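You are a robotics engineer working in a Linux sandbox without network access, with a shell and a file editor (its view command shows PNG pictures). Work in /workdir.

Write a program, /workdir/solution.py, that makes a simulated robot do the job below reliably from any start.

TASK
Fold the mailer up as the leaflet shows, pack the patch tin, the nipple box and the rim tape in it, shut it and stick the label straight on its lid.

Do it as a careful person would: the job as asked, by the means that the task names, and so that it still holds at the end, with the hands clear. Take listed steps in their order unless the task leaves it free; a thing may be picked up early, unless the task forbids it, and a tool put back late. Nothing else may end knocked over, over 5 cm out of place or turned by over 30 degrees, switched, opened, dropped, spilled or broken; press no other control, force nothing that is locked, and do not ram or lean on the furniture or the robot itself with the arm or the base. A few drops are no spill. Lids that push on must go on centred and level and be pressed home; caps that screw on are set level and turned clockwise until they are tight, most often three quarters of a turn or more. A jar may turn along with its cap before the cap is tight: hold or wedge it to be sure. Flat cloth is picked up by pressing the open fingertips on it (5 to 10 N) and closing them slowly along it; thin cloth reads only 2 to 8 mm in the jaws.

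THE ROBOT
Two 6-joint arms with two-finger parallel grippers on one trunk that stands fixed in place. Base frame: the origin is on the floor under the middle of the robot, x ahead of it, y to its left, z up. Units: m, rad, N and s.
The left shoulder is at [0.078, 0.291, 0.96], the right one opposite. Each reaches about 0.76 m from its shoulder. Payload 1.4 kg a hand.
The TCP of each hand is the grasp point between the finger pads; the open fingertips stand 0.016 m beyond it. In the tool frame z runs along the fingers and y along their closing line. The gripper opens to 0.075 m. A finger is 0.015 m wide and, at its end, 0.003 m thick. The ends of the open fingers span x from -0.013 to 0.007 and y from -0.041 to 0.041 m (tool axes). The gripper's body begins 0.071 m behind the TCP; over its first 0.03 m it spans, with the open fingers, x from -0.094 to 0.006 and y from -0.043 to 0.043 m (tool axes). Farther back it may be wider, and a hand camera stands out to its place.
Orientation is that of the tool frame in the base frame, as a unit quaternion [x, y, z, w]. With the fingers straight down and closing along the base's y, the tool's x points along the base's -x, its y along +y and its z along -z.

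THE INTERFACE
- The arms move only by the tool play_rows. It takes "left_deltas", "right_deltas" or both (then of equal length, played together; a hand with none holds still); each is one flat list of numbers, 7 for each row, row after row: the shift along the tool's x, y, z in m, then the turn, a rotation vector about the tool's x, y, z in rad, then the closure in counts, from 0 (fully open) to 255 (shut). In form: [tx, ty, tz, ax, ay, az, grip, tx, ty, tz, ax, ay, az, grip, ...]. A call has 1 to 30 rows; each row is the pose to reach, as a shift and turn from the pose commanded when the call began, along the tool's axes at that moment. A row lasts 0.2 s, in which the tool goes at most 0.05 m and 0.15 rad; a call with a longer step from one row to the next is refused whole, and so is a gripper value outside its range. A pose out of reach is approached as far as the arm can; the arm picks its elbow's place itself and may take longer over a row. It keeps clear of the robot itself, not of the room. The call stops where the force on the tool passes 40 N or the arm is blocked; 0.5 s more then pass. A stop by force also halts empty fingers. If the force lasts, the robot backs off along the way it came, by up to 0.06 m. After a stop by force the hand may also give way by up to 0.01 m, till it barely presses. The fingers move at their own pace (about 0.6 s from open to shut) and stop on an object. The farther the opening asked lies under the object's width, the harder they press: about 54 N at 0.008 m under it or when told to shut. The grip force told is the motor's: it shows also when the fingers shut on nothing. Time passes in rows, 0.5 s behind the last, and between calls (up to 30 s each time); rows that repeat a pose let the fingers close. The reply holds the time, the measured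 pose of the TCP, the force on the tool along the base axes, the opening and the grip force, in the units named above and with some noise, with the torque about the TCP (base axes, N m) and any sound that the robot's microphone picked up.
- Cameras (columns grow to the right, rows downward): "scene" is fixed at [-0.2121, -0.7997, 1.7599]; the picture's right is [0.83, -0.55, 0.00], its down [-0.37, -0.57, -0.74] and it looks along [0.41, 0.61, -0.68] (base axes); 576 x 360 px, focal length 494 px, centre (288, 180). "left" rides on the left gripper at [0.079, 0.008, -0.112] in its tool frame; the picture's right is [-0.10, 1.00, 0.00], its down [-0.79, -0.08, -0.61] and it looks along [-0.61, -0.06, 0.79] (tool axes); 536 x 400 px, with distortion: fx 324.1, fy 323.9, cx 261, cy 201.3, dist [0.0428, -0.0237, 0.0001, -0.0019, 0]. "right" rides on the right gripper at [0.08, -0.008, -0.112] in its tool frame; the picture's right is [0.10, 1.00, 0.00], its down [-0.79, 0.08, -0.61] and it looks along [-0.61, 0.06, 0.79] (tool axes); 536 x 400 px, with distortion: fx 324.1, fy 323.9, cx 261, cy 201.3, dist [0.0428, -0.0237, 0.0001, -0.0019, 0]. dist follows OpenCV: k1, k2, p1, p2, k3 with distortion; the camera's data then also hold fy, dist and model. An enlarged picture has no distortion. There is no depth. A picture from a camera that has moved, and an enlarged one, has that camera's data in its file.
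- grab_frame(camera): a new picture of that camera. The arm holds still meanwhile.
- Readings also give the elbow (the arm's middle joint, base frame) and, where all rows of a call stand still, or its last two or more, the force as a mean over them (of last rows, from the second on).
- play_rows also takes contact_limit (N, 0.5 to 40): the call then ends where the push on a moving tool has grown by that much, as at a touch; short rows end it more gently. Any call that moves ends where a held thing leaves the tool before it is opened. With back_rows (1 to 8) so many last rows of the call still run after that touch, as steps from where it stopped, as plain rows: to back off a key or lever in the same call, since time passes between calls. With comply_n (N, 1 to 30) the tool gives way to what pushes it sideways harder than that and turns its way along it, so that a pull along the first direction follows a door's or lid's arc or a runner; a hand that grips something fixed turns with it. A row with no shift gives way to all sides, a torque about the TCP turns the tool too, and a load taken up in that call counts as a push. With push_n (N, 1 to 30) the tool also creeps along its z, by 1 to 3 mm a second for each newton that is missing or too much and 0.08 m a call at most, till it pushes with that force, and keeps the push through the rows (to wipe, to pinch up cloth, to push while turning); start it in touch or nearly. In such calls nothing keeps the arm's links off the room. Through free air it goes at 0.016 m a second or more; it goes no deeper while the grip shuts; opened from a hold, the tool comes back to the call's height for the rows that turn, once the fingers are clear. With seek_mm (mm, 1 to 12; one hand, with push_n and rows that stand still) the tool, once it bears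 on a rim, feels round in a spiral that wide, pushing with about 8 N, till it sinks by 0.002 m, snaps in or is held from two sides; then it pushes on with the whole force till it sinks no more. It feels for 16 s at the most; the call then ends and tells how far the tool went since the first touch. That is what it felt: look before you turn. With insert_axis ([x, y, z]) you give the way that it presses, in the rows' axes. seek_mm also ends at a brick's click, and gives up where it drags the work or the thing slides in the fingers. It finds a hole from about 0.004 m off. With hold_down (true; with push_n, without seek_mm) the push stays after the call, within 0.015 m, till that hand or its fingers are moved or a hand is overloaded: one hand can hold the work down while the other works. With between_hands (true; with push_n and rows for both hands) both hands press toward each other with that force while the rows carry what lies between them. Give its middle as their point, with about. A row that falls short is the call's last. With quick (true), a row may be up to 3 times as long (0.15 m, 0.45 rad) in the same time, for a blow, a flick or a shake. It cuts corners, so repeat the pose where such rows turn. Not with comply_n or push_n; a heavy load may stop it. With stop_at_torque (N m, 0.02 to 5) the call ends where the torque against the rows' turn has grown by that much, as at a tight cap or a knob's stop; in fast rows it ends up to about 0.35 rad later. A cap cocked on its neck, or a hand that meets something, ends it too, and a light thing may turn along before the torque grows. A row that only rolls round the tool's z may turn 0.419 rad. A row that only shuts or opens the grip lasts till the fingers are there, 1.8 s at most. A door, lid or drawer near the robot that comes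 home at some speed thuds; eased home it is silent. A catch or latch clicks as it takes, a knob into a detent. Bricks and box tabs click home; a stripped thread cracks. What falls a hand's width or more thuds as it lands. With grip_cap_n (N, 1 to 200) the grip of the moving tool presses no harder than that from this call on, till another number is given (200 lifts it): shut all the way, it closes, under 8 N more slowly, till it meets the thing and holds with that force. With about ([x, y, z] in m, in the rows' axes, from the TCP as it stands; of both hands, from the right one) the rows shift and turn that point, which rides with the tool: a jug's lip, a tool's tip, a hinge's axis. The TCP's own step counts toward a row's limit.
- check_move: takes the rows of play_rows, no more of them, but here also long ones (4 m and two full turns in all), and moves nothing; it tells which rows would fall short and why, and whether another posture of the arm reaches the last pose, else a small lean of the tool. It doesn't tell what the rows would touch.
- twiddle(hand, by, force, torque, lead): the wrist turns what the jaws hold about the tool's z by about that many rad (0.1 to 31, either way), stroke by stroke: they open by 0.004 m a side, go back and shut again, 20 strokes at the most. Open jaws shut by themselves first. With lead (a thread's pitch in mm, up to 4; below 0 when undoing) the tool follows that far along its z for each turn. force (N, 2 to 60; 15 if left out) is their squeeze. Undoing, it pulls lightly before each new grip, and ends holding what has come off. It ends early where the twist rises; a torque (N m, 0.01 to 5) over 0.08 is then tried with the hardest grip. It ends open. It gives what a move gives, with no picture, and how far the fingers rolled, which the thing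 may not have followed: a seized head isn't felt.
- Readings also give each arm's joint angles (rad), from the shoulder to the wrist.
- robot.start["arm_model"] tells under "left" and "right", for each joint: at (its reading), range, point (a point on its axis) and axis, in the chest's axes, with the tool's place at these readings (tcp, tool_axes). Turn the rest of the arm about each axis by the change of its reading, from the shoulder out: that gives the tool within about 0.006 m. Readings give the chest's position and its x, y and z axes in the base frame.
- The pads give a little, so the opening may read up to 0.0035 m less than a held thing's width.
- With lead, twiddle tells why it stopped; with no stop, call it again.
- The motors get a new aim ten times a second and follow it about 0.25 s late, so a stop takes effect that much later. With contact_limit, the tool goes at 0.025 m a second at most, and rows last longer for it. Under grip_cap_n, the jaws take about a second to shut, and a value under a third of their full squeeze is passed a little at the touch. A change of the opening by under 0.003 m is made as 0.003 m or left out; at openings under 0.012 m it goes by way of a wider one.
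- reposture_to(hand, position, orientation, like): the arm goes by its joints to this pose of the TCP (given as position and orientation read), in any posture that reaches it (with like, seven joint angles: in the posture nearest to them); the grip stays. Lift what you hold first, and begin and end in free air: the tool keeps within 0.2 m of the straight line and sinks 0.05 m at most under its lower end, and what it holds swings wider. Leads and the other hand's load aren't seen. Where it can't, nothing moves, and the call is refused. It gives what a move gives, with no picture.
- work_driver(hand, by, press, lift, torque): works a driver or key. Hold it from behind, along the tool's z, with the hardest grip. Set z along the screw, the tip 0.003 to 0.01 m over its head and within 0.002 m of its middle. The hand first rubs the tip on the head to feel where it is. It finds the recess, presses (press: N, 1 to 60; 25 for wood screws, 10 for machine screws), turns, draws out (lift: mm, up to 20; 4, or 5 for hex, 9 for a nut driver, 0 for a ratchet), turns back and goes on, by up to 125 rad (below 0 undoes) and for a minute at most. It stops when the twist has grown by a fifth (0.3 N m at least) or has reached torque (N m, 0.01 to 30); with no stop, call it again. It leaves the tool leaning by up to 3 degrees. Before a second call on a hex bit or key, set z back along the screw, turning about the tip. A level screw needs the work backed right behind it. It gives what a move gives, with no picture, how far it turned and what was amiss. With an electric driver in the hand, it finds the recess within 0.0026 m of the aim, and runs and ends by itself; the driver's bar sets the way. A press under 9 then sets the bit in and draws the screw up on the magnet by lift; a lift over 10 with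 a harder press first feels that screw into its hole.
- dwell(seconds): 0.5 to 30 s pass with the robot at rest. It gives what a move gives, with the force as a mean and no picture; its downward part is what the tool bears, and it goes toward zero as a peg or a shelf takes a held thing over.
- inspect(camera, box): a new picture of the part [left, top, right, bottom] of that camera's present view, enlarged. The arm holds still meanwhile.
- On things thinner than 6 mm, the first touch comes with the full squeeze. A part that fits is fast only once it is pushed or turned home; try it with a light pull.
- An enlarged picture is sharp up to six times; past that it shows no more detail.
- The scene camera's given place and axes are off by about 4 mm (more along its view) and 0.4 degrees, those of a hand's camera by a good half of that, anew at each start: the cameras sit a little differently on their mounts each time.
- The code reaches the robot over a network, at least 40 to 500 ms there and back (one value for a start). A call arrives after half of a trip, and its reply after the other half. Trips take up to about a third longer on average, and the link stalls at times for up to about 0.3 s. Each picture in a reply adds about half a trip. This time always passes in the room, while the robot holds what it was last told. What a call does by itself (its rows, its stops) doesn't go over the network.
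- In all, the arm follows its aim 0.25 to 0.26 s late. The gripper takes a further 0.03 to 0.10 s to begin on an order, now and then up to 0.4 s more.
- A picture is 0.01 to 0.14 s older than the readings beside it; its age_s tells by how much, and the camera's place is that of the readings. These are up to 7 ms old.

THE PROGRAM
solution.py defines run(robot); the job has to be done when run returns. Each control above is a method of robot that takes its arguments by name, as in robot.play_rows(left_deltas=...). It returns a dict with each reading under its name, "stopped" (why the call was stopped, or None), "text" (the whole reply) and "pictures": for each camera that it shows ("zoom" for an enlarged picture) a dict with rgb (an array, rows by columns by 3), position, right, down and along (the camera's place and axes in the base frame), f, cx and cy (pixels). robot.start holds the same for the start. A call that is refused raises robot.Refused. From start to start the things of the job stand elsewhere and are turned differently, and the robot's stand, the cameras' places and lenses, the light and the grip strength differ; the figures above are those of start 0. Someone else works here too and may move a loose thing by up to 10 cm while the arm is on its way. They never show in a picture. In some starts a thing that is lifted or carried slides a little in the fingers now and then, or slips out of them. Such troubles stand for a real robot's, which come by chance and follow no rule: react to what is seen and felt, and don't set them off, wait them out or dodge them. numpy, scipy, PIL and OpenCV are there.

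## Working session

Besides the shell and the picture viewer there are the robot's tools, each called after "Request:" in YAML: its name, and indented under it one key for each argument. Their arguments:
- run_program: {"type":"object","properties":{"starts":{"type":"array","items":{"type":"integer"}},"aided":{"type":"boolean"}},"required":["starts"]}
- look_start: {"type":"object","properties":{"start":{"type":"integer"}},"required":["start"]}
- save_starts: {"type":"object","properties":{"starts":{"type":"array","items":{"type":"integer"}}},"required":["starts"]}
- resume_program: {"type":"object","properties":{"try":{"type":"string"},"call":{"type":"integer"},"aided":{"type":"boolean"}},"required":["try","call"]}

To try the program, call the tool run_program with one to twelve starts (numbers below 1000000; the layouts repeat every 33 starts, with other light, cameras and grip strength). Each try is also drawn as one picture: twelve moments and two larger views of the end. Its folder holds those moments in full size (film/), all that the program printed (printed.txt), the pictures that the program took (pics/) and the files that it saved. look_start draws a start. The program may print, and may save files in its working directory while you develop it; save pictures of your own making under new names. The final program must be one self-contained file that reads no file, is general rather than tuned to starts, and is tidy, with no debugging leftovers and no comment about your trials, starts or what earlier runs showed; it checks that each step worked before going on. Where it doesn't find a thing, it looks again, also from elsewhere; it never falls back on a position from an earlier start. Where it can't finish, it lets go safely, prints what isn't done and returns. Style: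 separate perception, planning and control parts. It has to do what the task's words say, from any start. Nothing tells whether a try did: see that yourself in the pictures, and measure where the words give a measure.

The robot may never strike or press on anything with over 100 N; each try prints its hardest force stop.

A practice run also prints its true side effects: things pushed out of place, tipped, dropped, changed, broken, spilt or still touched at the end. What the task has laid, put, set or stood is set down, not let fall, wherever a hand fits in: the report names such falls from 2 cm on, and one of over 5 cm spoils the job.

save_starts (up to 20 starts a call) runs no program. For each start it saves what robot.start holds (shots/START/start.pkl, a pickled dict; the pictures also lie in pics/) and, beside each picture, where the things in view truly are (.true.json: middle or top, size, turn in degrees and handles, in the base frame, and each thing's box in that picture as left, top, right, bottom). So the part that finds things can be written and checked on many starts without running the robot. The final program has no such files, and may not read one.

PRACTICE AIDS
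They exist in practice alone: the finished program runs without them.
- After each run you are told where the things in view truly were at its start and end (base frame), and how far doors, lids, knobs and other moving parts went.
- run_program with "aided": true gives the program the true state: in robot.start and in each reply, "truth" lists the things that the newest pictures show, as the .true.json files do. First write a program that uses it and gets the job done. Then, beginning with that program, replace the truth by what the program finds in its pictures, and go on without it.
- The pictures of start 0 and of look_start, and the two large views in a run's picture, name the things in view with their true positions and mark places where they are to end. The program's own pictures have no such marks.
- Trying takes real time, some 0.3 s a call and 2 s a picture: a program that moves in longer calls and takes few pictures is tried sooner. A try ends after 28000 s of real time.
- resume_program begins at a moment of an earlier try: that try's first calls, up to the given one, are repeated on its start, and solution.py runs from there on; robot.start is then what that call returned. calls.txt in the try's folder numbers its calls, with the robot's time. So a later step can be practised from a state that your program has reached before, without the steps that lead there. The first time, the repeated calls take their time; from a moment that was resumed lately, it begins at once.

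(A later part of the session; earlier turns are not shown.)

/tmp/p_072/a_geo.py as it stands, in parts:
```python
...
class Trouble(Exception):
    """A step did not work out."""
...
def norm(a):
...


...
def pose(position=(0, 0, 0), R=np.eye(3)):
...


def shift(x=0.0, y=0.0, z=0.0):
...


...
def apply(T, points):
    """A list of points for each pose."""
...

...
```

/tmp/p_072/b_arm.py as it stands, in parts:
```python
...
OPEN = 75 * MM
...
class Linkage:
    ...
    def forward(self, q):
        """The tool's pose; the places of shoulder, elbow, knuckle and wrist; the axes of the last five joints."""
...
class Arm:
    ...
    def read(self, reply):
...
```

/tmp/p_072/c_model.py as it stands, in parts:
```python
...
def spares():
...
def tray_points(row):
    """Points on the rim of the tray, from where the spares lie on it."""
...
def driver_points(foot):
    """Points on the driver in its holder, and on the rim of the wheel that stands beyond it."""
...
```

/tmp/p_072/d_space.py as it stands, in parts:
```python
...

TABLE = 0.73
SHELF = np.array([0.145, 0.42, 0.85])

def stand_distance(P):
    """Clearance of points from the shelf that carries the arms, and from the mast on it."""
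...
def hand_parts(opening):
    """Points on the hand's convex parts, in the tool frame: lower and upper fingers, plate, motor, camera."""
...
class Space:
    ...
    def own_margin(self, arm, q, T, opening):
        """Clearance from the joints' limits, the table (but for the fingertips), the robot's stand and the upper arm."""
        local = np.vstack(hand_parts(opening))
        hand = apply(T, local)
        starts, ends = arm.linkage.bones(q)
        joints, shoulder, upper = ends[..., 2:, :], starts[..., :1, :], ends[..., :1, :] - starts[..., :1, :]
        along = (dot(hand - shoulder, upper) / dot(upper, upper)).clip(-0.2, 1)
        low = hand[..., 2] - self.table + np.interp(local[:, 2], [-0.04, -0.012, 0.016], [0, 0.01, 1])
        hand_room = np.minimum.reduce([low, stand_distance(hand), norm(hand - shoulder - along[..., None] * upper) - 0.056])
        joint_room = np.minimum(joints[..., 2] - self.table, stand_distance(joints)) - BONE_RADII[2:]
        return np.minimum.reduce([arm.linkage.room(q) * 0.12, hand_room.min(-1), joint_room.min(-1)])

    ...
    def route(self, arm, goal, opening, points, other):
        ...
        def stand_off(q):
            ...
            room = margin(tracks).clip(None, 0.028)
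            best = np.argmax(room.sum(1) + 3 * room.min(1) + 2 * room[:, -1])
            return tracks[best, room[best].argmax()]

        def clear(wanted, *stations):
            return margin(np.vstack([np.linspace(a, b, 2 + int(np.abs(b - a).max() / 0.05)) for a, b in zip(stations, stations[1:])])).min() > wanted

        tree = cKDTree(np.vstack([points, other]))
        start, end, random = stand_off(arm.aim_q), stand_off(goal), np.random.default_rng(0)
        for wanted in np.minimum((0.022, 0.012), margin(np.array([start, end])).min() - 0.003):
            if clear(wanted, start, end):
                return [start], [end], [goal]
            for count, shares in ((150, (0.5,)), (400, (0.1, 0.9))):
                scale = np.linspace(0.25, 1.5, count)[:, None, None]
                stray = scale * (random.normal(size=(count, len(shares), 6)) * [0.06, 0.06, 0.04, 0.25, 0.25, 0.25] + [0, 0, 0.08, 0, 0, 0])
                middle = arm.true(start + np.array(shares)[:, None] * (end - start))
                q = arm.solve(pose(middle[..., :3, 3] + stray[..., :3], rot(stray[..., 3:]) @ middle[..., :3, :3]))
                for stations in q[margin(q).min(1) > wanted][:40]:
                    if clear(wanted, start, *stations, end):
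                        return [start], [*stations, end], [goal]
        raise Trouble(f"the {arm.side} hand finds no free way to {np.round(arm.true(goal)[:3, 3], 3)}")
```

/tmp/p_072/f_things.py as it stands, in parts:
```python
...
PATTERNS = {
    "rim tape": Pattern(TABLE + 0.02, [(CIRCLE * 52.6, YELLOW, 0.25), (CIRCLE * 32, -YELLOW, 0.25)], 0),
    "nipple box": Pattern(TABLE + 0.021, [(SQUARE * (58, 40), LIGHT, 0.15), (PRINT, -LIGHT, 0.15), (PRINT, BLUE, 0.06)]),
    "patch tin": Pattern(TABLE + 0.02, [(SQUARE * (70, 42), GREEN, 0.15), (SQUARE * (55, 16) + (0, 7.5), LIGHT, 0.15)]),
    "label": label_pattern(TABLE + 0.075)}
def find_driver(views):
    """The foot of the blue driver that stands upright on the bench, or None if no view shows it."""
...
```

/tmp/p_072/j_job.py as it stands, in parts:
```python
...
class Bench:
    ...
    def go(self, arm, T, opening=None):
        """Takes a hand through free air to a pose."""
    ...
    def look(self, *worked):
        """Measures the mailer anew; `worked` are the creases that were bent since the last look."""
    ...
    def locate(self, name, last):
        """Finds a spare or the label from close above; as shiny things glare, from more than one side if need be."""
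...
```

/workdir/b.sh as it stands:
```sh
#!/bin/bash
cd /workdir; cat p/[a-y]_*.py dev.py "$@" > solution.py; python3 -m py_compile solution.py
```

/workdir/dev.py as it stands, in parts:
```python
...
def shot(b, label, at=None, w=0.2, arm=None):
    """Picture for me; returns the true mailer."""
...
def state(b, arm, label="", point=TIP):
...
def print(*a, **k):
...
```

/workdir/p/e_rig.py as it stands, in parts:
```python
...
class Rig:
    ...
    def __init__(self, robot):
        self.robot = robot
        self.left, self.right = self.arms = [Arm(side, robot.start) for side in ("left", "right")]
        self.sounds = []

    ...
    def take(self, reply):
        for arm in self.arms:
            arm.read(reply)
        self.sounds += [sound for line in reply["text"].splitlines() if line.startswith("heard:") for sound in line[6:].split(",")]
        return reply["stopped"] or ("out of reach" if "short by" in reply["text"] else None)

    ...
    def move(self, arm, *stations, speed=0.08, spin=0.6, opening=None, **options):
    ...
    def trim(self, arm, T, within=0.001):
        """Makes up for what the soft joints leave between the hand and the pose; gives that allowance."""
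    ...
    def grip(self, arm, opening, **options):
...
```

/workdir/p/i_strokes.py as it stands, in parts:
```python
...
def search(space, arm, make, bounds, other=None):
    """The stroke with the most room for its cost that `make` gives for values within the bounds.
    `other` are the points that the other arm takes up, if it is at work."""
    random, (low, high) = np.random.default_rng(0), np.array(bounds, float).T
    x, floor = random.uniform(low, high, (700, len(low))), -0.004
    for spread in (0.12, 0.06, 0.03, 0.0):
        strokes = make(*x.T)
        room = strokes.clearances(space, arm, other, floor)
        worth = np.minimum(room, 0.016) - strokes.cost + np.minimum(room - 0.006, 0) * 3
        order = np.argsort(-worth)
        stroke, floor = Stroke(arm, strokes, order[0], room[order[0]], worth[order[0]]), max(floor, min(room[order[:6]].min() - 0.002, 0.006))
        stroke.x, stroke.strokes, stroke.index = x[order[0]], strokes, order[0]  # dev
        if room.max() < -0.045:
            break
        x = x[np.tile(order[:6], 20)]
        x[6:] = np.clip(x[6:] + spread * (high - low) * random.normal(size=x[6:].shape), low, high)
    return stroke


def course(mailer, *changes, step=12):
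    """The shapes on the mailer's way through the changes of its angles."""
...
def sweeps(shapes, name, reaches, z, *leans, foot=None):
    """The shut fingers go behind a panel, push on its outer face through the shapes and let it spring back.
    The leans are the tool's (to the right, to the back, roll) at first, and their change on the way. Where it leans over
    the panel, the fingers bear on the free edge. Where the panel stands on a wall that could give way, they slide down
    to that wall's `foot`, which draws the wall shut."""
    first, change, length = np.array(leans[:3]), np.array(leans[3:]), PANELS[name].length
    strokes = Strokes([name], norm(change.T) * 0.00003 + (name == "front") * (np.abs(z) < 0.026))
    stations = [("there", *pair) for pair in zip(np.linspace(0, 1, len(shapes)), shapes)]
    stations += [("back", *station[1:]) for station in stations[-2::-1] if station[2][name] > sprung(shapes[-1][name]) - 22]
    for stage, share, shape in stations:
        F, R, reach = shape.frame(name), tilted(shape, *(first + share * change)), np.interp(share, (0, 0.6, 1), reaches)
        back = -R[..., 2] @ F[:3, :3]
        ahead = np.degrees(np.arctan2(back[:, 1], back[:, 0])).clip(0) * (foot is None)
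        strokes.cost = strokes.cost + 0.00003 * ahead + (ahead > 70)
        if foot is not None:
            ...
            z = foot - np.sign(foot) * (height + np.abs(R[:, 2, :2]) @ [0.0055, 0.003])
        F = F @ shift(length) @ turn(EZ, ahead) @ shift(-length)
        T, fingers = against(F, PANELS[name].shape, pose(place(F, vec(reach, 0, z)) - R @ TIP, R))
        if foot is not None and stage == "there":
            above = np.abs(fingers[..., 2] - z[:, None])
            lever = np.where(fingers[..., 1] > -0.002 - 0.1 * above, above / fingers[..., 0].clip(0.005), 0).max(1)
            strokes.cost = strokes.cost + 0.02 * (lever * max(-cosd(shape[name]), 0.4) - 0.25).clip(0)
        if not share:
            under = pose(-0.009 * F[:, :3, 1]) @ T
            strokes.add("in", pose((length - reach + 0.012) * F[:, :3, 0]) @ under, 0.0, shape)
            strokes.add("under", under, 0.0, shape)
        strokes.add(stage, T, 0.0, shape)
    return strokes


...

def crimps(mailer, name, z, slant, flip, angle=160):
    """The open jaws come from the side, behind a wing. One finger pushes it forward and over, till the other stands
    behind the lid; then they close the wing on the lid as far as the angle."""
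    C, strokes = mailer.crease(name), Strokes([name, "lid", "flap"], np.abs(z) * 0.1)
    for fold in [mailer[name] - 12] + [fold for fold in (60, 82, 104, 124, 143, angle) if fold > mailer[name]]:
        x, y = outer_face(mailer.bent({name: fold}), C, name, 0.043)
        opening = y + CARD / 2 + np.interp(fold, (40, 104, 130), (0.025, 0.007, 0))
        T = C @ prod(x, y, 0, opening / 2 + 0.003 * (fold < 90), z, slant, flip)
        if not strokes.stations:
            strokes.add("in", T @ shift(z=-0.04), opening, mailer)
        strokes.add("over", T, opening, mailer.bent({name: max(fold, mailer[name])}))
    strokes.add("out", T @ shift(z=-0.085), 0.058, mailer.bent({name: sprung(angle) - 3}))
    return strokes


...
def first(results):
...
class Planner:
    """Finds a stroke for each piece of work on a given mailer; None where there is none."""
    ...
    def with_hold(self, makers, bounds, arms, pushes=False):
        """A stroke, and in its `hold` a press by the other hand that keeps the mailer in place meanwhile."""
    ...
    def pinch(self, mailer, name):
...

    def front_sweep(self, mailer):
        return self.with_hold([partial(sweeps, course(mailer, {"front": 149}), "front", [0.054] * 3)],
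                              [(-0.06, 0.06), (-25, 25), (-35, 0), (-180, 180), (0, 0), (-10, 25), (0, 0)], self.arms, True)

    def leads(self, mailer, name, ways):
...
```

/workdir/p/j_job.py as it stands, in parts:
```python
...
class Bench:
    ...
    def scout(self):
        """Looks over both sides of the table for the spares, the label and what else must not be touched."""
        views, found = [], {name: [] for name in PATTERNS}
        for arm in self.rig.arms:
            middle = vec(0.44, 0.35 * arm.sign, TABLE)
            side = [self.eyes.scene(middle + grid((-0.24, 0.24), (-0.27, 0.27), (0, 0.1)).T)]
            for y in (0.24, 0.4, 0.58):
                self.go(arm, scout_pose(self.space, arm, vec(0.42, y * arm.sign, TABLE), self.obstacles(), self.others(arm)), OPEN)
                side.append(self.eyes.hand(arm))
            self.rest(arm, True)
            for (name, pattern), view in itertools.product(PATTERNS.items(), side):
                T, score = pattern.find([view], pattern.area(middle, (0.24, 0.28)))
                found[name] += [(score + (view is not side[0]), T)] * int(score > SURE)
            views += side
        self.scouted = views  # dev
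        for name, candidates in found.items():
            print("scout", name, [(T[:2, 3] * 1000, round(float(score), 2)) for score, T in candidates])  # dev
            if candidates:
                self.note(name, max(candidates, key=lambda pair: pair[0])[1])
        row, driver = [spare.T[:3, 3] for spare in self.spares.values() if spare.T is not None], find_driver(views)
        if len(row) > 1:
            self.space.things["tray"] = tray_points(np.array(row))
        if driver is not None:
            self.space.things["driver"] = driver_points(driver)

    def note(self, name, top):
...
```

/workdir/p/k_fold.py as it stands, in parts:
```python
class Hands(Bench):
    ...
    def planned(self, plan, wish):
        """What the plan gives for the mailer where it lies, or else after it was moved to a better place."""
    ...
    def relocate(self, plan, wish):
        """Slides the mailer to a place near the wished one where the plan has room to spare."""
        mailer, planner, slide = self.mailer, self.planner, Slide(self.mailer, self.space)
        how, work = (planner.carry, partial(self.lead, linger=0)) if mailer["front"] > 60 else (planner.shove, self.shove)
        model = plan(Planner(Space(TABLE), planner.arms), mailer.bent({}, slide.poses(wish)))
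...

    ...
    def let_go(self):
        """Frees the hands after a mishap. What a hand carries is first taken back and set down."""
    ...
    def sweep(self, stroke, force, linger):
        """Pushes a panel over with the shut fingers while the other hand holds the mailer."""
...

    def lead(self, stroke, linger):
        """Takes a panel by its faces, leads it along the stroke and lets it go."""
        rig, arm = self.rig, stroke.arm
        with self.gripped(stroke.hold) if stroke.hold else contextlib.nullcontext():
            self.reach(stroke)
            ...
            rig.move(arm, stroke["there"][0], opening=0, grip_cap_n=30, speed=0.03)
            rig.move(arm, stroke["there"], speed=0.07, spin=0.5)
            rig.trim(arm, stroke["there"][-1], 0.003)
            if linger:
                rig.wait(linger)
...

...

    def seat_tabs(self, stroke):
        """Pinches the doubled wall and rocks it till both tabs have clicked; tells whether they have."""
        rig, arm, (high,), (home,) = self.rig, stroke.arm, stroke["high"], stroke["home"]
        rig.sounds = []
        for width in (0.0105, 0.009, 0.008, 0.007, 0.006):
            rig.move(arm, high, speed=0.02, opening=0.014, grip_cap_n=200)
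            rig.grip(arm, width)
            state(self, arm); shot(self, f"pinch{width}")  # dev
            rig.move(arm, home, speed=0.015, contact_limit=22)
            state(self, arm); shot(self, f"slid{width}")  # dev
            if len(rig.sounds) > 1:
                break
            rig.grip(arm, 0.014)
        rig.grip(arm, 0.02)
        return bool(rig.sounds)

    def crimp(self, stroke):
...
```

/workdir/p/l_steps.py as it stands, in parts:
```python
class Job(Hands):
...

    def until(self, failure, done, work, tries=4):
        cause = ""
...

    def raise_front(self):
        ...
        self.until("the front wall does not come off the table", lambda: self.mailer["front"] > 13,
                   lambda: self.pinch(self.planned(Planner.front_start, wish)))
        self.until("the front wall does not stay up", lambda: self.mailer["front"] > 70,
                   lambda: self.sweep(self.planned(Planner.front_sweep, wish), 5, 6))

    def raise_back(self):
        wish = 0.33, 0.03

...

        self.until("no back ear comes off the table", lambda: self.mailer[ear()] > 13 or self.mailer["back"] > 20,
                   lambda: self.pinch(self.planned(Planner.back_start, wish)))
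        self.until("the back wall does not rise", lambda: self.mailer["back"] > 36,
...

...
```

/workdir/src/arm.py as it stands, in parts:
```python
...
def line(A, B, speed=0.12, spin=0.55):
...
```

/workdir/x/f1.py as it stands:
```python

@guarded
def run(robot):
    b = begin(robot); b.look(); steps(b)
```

View /workdir/v/a.png

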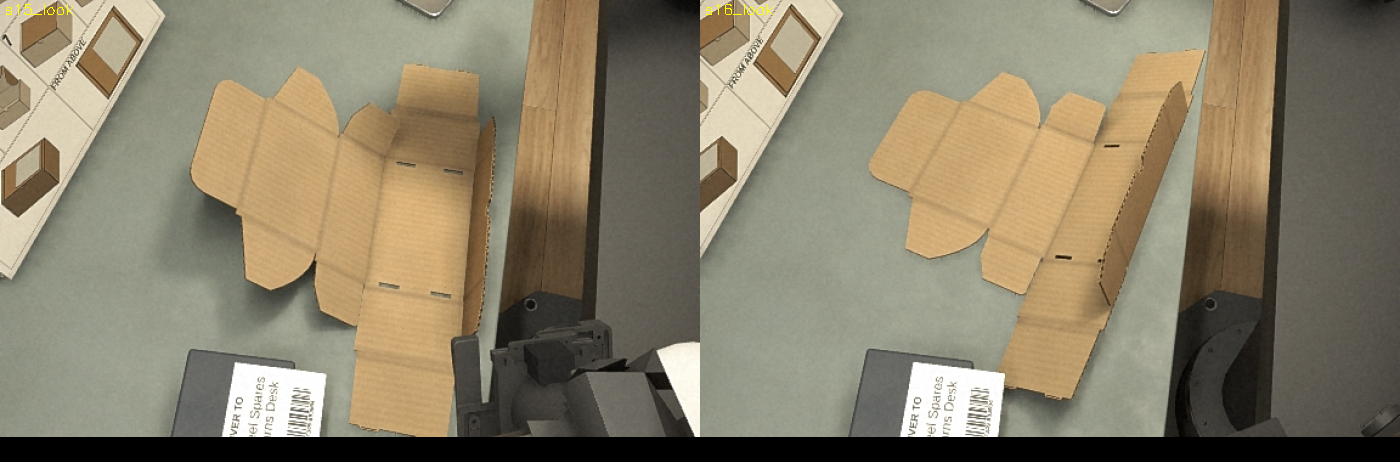

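```bash
cd /workdir && grep -h "heard" runs/07*/log.txt | sort | uniq -c | sort -rn | cut -c1-150 | head; python3 - <<'E'
import re
def sub(f, a, b, n=1):
    s = open(f).read(); assert s.count(a) >= 1, (f, a); open(f, 'w').write(s.replace(a, b) if n == 0 else s.replace(a, b, n))
# own margin
sub('p/d_space.py', '''        hand_room = np.minimum.reduce([low, stand_distance(hand), norm(hand - shoulder - along[..., None] * upper) - 0.056])
''', '''        guarded = apply(arm.linkage.forward(q)[0], np.vstack(hand_parts(OPEN)))
        hand_room = np.minimum.reduce([low, stand_distance(guarded), norm(hand - shoulder - along[..., None] * upper) - 0.056])
''')
sub('p/d_space.py', '''        """Clearance from the joints' limits, the table (but for the fingertips), the robot's stand and the upper arm."""''',
 '''        """Clearance from the joints' limits, the table (but for the fingertips), the upper arm and the robot's stand.
        The robot guards its stand by the motors' readings, and as if the jaws were open."""''')
sub('p/d_space.py', "start, end, random = stand_off(arm.aim_q), stand_off(goal), np.random.default_rng(0)", "start, end = stand_off(arm.aim_q), stand_off(goal)")
sub('p/d_space.py', "(random.normal(", "(RANDOM.normal(")
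sub('p/d_space.py', "TABLE = 0.73\n", "RANDOM = np.random.default_rng(0)\nTABLE = 0.73\n")
sub('p/i_strokes.py', "random, (low, high) = np.random.default_rng(0), np.array(bounds, float).T\n    x, floor = random.uniform", "low, high = np.array(bounds, float).T\n    x, floor = RANDOM.uniform")
sub('p/i_strokes.py', "* random.normal(size=x", "* RANDOM.normal(size=x")
# sweep: stay off the table
sub('p/i_strokes.py', '''            under = pose(-0.009 * F[:, :3, 1]) @ T
''', '''            under = pose(-0.009 * F[:, :3, 1]) @ T
            strokes.cost = strokes.cost + 2 * (TABLE + 0.005 - apply(under, np.vstack(hand_parts(0.0)[:2]))[..., 2].min(-1)).clip(0)
''')
sub('p/i_strokes.py', '''    def front_sweep(self, mailer):
        return self.with_hold([partial(sweeps, course(mailer, {"front": 149}), "front", [0.054] * 3)],''',
'''    def front_sweep(self, mailer):
        """A wall that was swept before and still leans out goes deeper."""
        shapes = course(mailer, {"front": 160 if mailer["front"] > 60 else 153})
        return self.with_hold([partial(sweeps, shapes, "front", (0.058, 0.054, 0.054))],''')
sub('p/i_strokes.py', '''norm(change.T) * 0.00003 + (name == "front") * (np.abs(z) < 0.026))''', '''norm(change.T) * 0.00003 + (name == "front") * ((np.abs(z) < 0.026) + np.abs(first[0]) * 0.00005))''')
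# carry presses the mailer down
sub('p/k_fold.py', '''    def lead(self, stroke, linger):
        """Takes a panel by its faces, leads it along the stroke and lets it go."""
        rig, arm = self.rig, stroke.arm
''', '''    def lead(self, stroke, linger, sink=0.0):
        """Takes a panel by its faces, leads it along the stroke, or so much lower, and lets it go."""
        rig, arm, there = self.rig, stroke.arm, shift(z=-sink) @ stroke["there"]
''')
sub('p/k_fold.py', '''            rig.move(arm, stroke["there"], speed=0.07, spin=0.5)
            rig.trim(arm, stroke["there"][-1], 0.003)
''', '''            rig.move(arm, there, speed=0.07, spin=0.5)
            rig.trim(arm, there[-1], 0.003 + sink)
''')
sub('p/k_fold.py', "partial(self.lead, linger=0)", "partial(self.lead, linger=0, sink=0.004)")
a = open('p/k_fold.py').read(); i = a.index("    def seat_tabs"); j = a.index("    def crimp")
open('p/k_fold.py', 'w').write(a[:i] + '''    def seat_tabs(self, stroke):
        """Pinches the doubled wall, ever tighter, and strokes it down till both tabs have clicked; tells whether they have."""
        rig, arm, (high,), (home,) = self.rig, stroke.arm, stroke["high"], stroke["home"]
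        rig.clicks = 0
        for width in (0.009, 0.008, 0.007, 0.006):
            rig.move(arm, high, speed=0.02, opening=0.014, grip_cap_n=200)
            rig.grip(arm, width)
            rig.move(arm, home, speed=0.015, contact_limit=22)
            state(self, arm); shot(self, f"slid{width}")  # dev
            rig.grip(arm, 0.014)
            if rig.clicks > 1:
                break
        rig.grip(arm, 0.02)
        return rig.clicks > 0

''' + a[j:])
sub('p/e_rig.py', "self.sounds = []", "self.clicks = 0")
sub('p/e_rig.py', '''self.sounds += [sound for line in reply["text"].splitlines() if line.startswith("heard:") for sound in line[6:].split(",")]''',
 '''self.clicks += sum(line.count("click") for line in reply["text"].splitlines() if line.startswith("heard:"))''')
sub('p/l_steps.py', '''self.pinch(self.planned(Planner.front_start, wish)))
        self.until("the front wall does not stay up", lambda: self.mailer["front"] > 70,
                   lambda: self.sweep(self.planned(Planner.front_sweep, wish), 5, 6))
''', '''self.pinch(self.planned(Planner.front_start, wish)), 7)
        for upright, tries in ((70, 4), (85, 1)):
            with contextlib.suppress(Trouble) if upright > 70 else contextlib.nullcontext():
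                self.until("the front wall does not stay up", lambda: self.mailer["front"] > upright,
                           lambda: self.sweep(self.planned(Planner.front_sweep, wish), 5, 6), tries)
''')
sub('p/l_steps.py', "self.pinch(self.planned(Planner.back_start, wish)))", "self.pinch(self.planned(Planner.back_start, wish)), 7)")
E
cat p/f_things.py | sed -n 1,84p
```

```text
      1   [436] TEXT heard: click, click
      1   [402] TEXT heard: click, click


# ---------------------------------------------------------------- perception: the other things

LIGHT, YELLOW, GREEN, BLUE = np.array([(1, 1, 1), (1.5, 1.5, -3), (-1.5, 3, -1.5), (-3, 0, 3)]) / 3


class Pattern:
    """How a thing's flat top looks. Each mark is an outline (mm), a colour that is stronger within it than around it,
    and the contrast at which it counts in full. `period` is the turn after which the pattern looks the same."""

    def __init__(self, height, marks, period=360, where=None):
        rims = [rim_points(outline * MM, np.clip(cv2.arcLength(outline.astype(np.float32), True) / 22, 6, 12) * MM) for outline, _, _ in marks]
        points, ways = (np.vstack(part) for part in zip(*rims))
        kept = where(points) if where else slice(None)
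        self.marks = np.repeat(np.eye(len(marks)), [len(rim[0]) for rim in rims], 0)[kept]
        self.colours = self.marks @ [colour / contrast for _, colour, contrast in marks]
        self.points, self.outward = vec(*points[kept].T, 0), vec(ways[kept, 1], -ways[kept, 0], 0)
        self.height, self.period, self.radius = height, period, norm(self.points).max()

    def score(self, views, T, width=0.0012):
        """How well the views bear the pattern out at each pose, 1 at best. Colours are taken `width` either side of the lines."""
        total, count = np.zeros((2, len(T), self.marks.shape[1]))
        pairs = np.vstack([self.points - width * self.outward, self.points + width * self.outward])
        for view in views:
            distance = np.median(norm(T[:, :3, 3] - view.T[:3, 3]))
            soft = cv2.GaussianBlur(view.rgb.astype(np.float32), (0, 0), max(0.5, 0.45 * width * view.f[0] / distance))
            near = np.flatnonzero((np.abs(view.project(T[:, :3, 3]) - view.size / 2) < 0.6 * view.size).all(1))
            for part in np.array_split(near, len(near) // 4000 + 1):
                pixels = view.project(apply(T[part], pairs)).reshape(len(part), 2, len(self.points), 2)
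                (within, beyond), seen = np.moveaxis(sample(soft, pixels), 1, 0), view.shows(pixels).all(1)
                contrast = dot(within - beyond, self.colours) / ((within + beyond) @ LIGHT + 30)
                total[part] += (np.tanh(contrast) * seen) @ self.marks
                count[part] += seen @ self.marks
        scores = total / np.maximum(count, 0.75 * self.marks.sum(0))
        return (scores.mean(1) + scores.min(1)) / 2

    def find(self, views, places):
        """The pattern's likeliest level pose at or near these points, which lie up to a quarter of its radius apart, and its score."""
        step = self.radius / 4
        T = (pose(places)[:, None] @ turn(EZ, np.arange(0, max(self.period, 1), 20.0))).reshape(-1, 4, 4)
        for kept in (40, 12, 4, 1, 1):
            T = T[np.argsort(-self.score(views, T, np.clip(0.6 * step, 0.0012, 0.009)))[:kept]]
            step /= 2.2
            x, y, angle = grid(*[np.arange(-2, 3) * step] * 2, np.degrees(np.arange(-2, 3) * step / self.radius) if self.period else [0])
            T = (T[:, None] @ shift(x, y) @ turn(EZ, angle)).reshape(-1, 4, 4)
        scores = self.score(views, T)
        return T[scores.argmax()], scores.max()

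    def area(self, middle, span):
        """Places for `find` within a span (in x and y) of a point."""
        step = self.radius / 4
        return vec(*middle[:2], self.height) + grid(*[np.arange(-int(half / step), int(half / step) + 1) * step for half in np.broadcast_to(span, 2)], [0]).T


CIRCLE = vec(cosd(np.arange(0, 360, 20)), sind(np.arange(0, 360, 20))) / 2
PRINT, BARCODE = SQUARE * (49, 15) + (0, 7.5), SQUARE * (67, 18) + (0, -24)
SURE = 0.48


def label_pattern(height, raised=0):
    """The label at this height; without its front row and one side, if that side's corner is raised."""
    flat = (lambda P: (raised * P[:, 0] < THIRD[0] / 2) & (P[:, 1] > -THIRD[1] / 2 - 0.003)) if raised else None
    return Pattern(height, [(SQUARE * LABEL / MM, LIGHT, 0.2), (BARCODE, -LIGHT, 0.08)][:1 if raised else 2], where=flat)


PATTERNS = {
    "rim tape": Pattern(TABLE + 0.02, [(CIRCLE * 52.6, YELLOW, 0.25), (CIRCLE * 32, -YELLOW, 0.25)], 0),
    "nipple box": Pattern(TABLE + 0.021, [(SQUARE * (58, 40), LIGHT, 0.15), (PRINT, -LIGHT, 0.15), (PRINT, BLUE, 0.06)]),
    "patch tin": Pattern(TABLE + 0.02, [(SQUARE * (70, 42), GREEN, 0.15), (SQUARE * (55, 16) + (0, 7.5), LIGHT, 0.15)]),
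    "label": label_pattern(TABLE + 0.075)}


def find_driver(views):
    """The foot of the blue driver that stands upright on the bench, or None if no view shows it."""
    feet = grid(np.arange(0.2, 0.7, 0.004), np.arange(-0.75, 0.75, 0.004), [TABLE]).T
    handle, votes = feet[:, None] + np.linspace(0.075, 0.115, 5)[:, None] * EZ, 0
    for view in views:
        pixels = view.project(handle)
        red, green, blue = np.moveaxis(sample(cv2.GaussianBlur(view.rgb.astype(np.float32), (0, 0), 1.5), pixels), -1, 0)
        votes = votes + (np.clip((blue - (red + green) / 2) / (blue + 20) / 0.15 - 1, -0.3, 1) * view.shows(pixels)).mean(1)
    best = (votes > 0.9 * votes.max()) & (norm(feet - feet[votes.argmax()]) < 0.04)
    print("driver", feet[best].mean(0) * 1000, votes.max())  # dev
    return feet[best].mean(0) if votes.max() > 0.45 else None
```

```bash
cd /workdir && cat > ed.py <<'E'
def sub(f, a, b, n=1):
    f = f if "/" in f or f.endswith(".py") else __import__("glob").glob(f"/workdir/p/{f}_*.py")[0]
    s = open(f).read(); assert s.count(a) >= 1, (f, a); assert n == 0 or s.count(a) == 1, ("many", f, a); open(f, 'w').write(s.replace(a, b))
def cut(f, a, z, b):
    f = f if "/" in f or f.endswith(".py") else __import__("glob").glob(f"/workdir/p/{f}_*.py")[0]
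    s = open(f).read(); i = s.index(a); j = s.index(z, i + 1) if z else len(s); open(f, 'w').write(s[:i] + b + s[j:])
E
python3 - <<'E'
from ed import *
cut('l', "    def until(", "    def raise_back", '''    def attempt(self, work):
        """Does a piece of work. After a mishap it frees the hands, looks at the mailer and tells what went wrong."""
        try:
            work()
            return ""
        except Trouble as trouble:
            print("TROUBLE", trouble)  # dev
            self.let_go()
            self.look()
            return f" ({trouble})"

    def until(self, failure, done, work, tries=4):
        cause = ""
        for _ in range(tries):
            if done():
                return
            cause = self.attempt(work) or cause
        if not done():
            raise Trouble(failure + cause)

    def raise_front(self):
        wish = 0.38, 0.02

        def sweep():
            self.sweep(self.planned(Planner.front_sweep, wish), 5, 6)

        self.until("the front wall does not come off the table", lambda: self.mailer["front"] > 13,
                   lambda: self.pinch(self.planned(Planner.front_start, wish)), 7)
        self.until("the front wall does not stay up", lambda: self.mailer["front"] > 70, sweep)
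        if self.mailer["front"] < 85:
            self.attempt(sweep)

''')
sub('j', '''        row, driver = [spare.T[:3, 3] for spare in self.spares.values() if spare.T is not None], find_driver(views)
        if len(row) > 1:
            self.space.things["tray"] = tray_points(np.array(row))
        if driver is not None:
            self.space.things["driver"] = driver_points(driver)
''', '''        driver = find_driver(views)
        if driver is not None:
            self.space.things["driver"] = driver_points(driver)
        for name in PATTERNS:
            if not found[name]:
                self.locate(name, pose(self.row().mean(0)) if name in self.spares and len(self.row()) else None)
        self.space.things["tray"] = tray_points(self.row())

    def row(self):
        """The places of the spares that have been seen."""
        return np.array([spare.T[:3, 3] for spare in self.spares.values() if spare.T is not None])
''')
E
./b.sh x/f1.py
```

```text
(no output)
```

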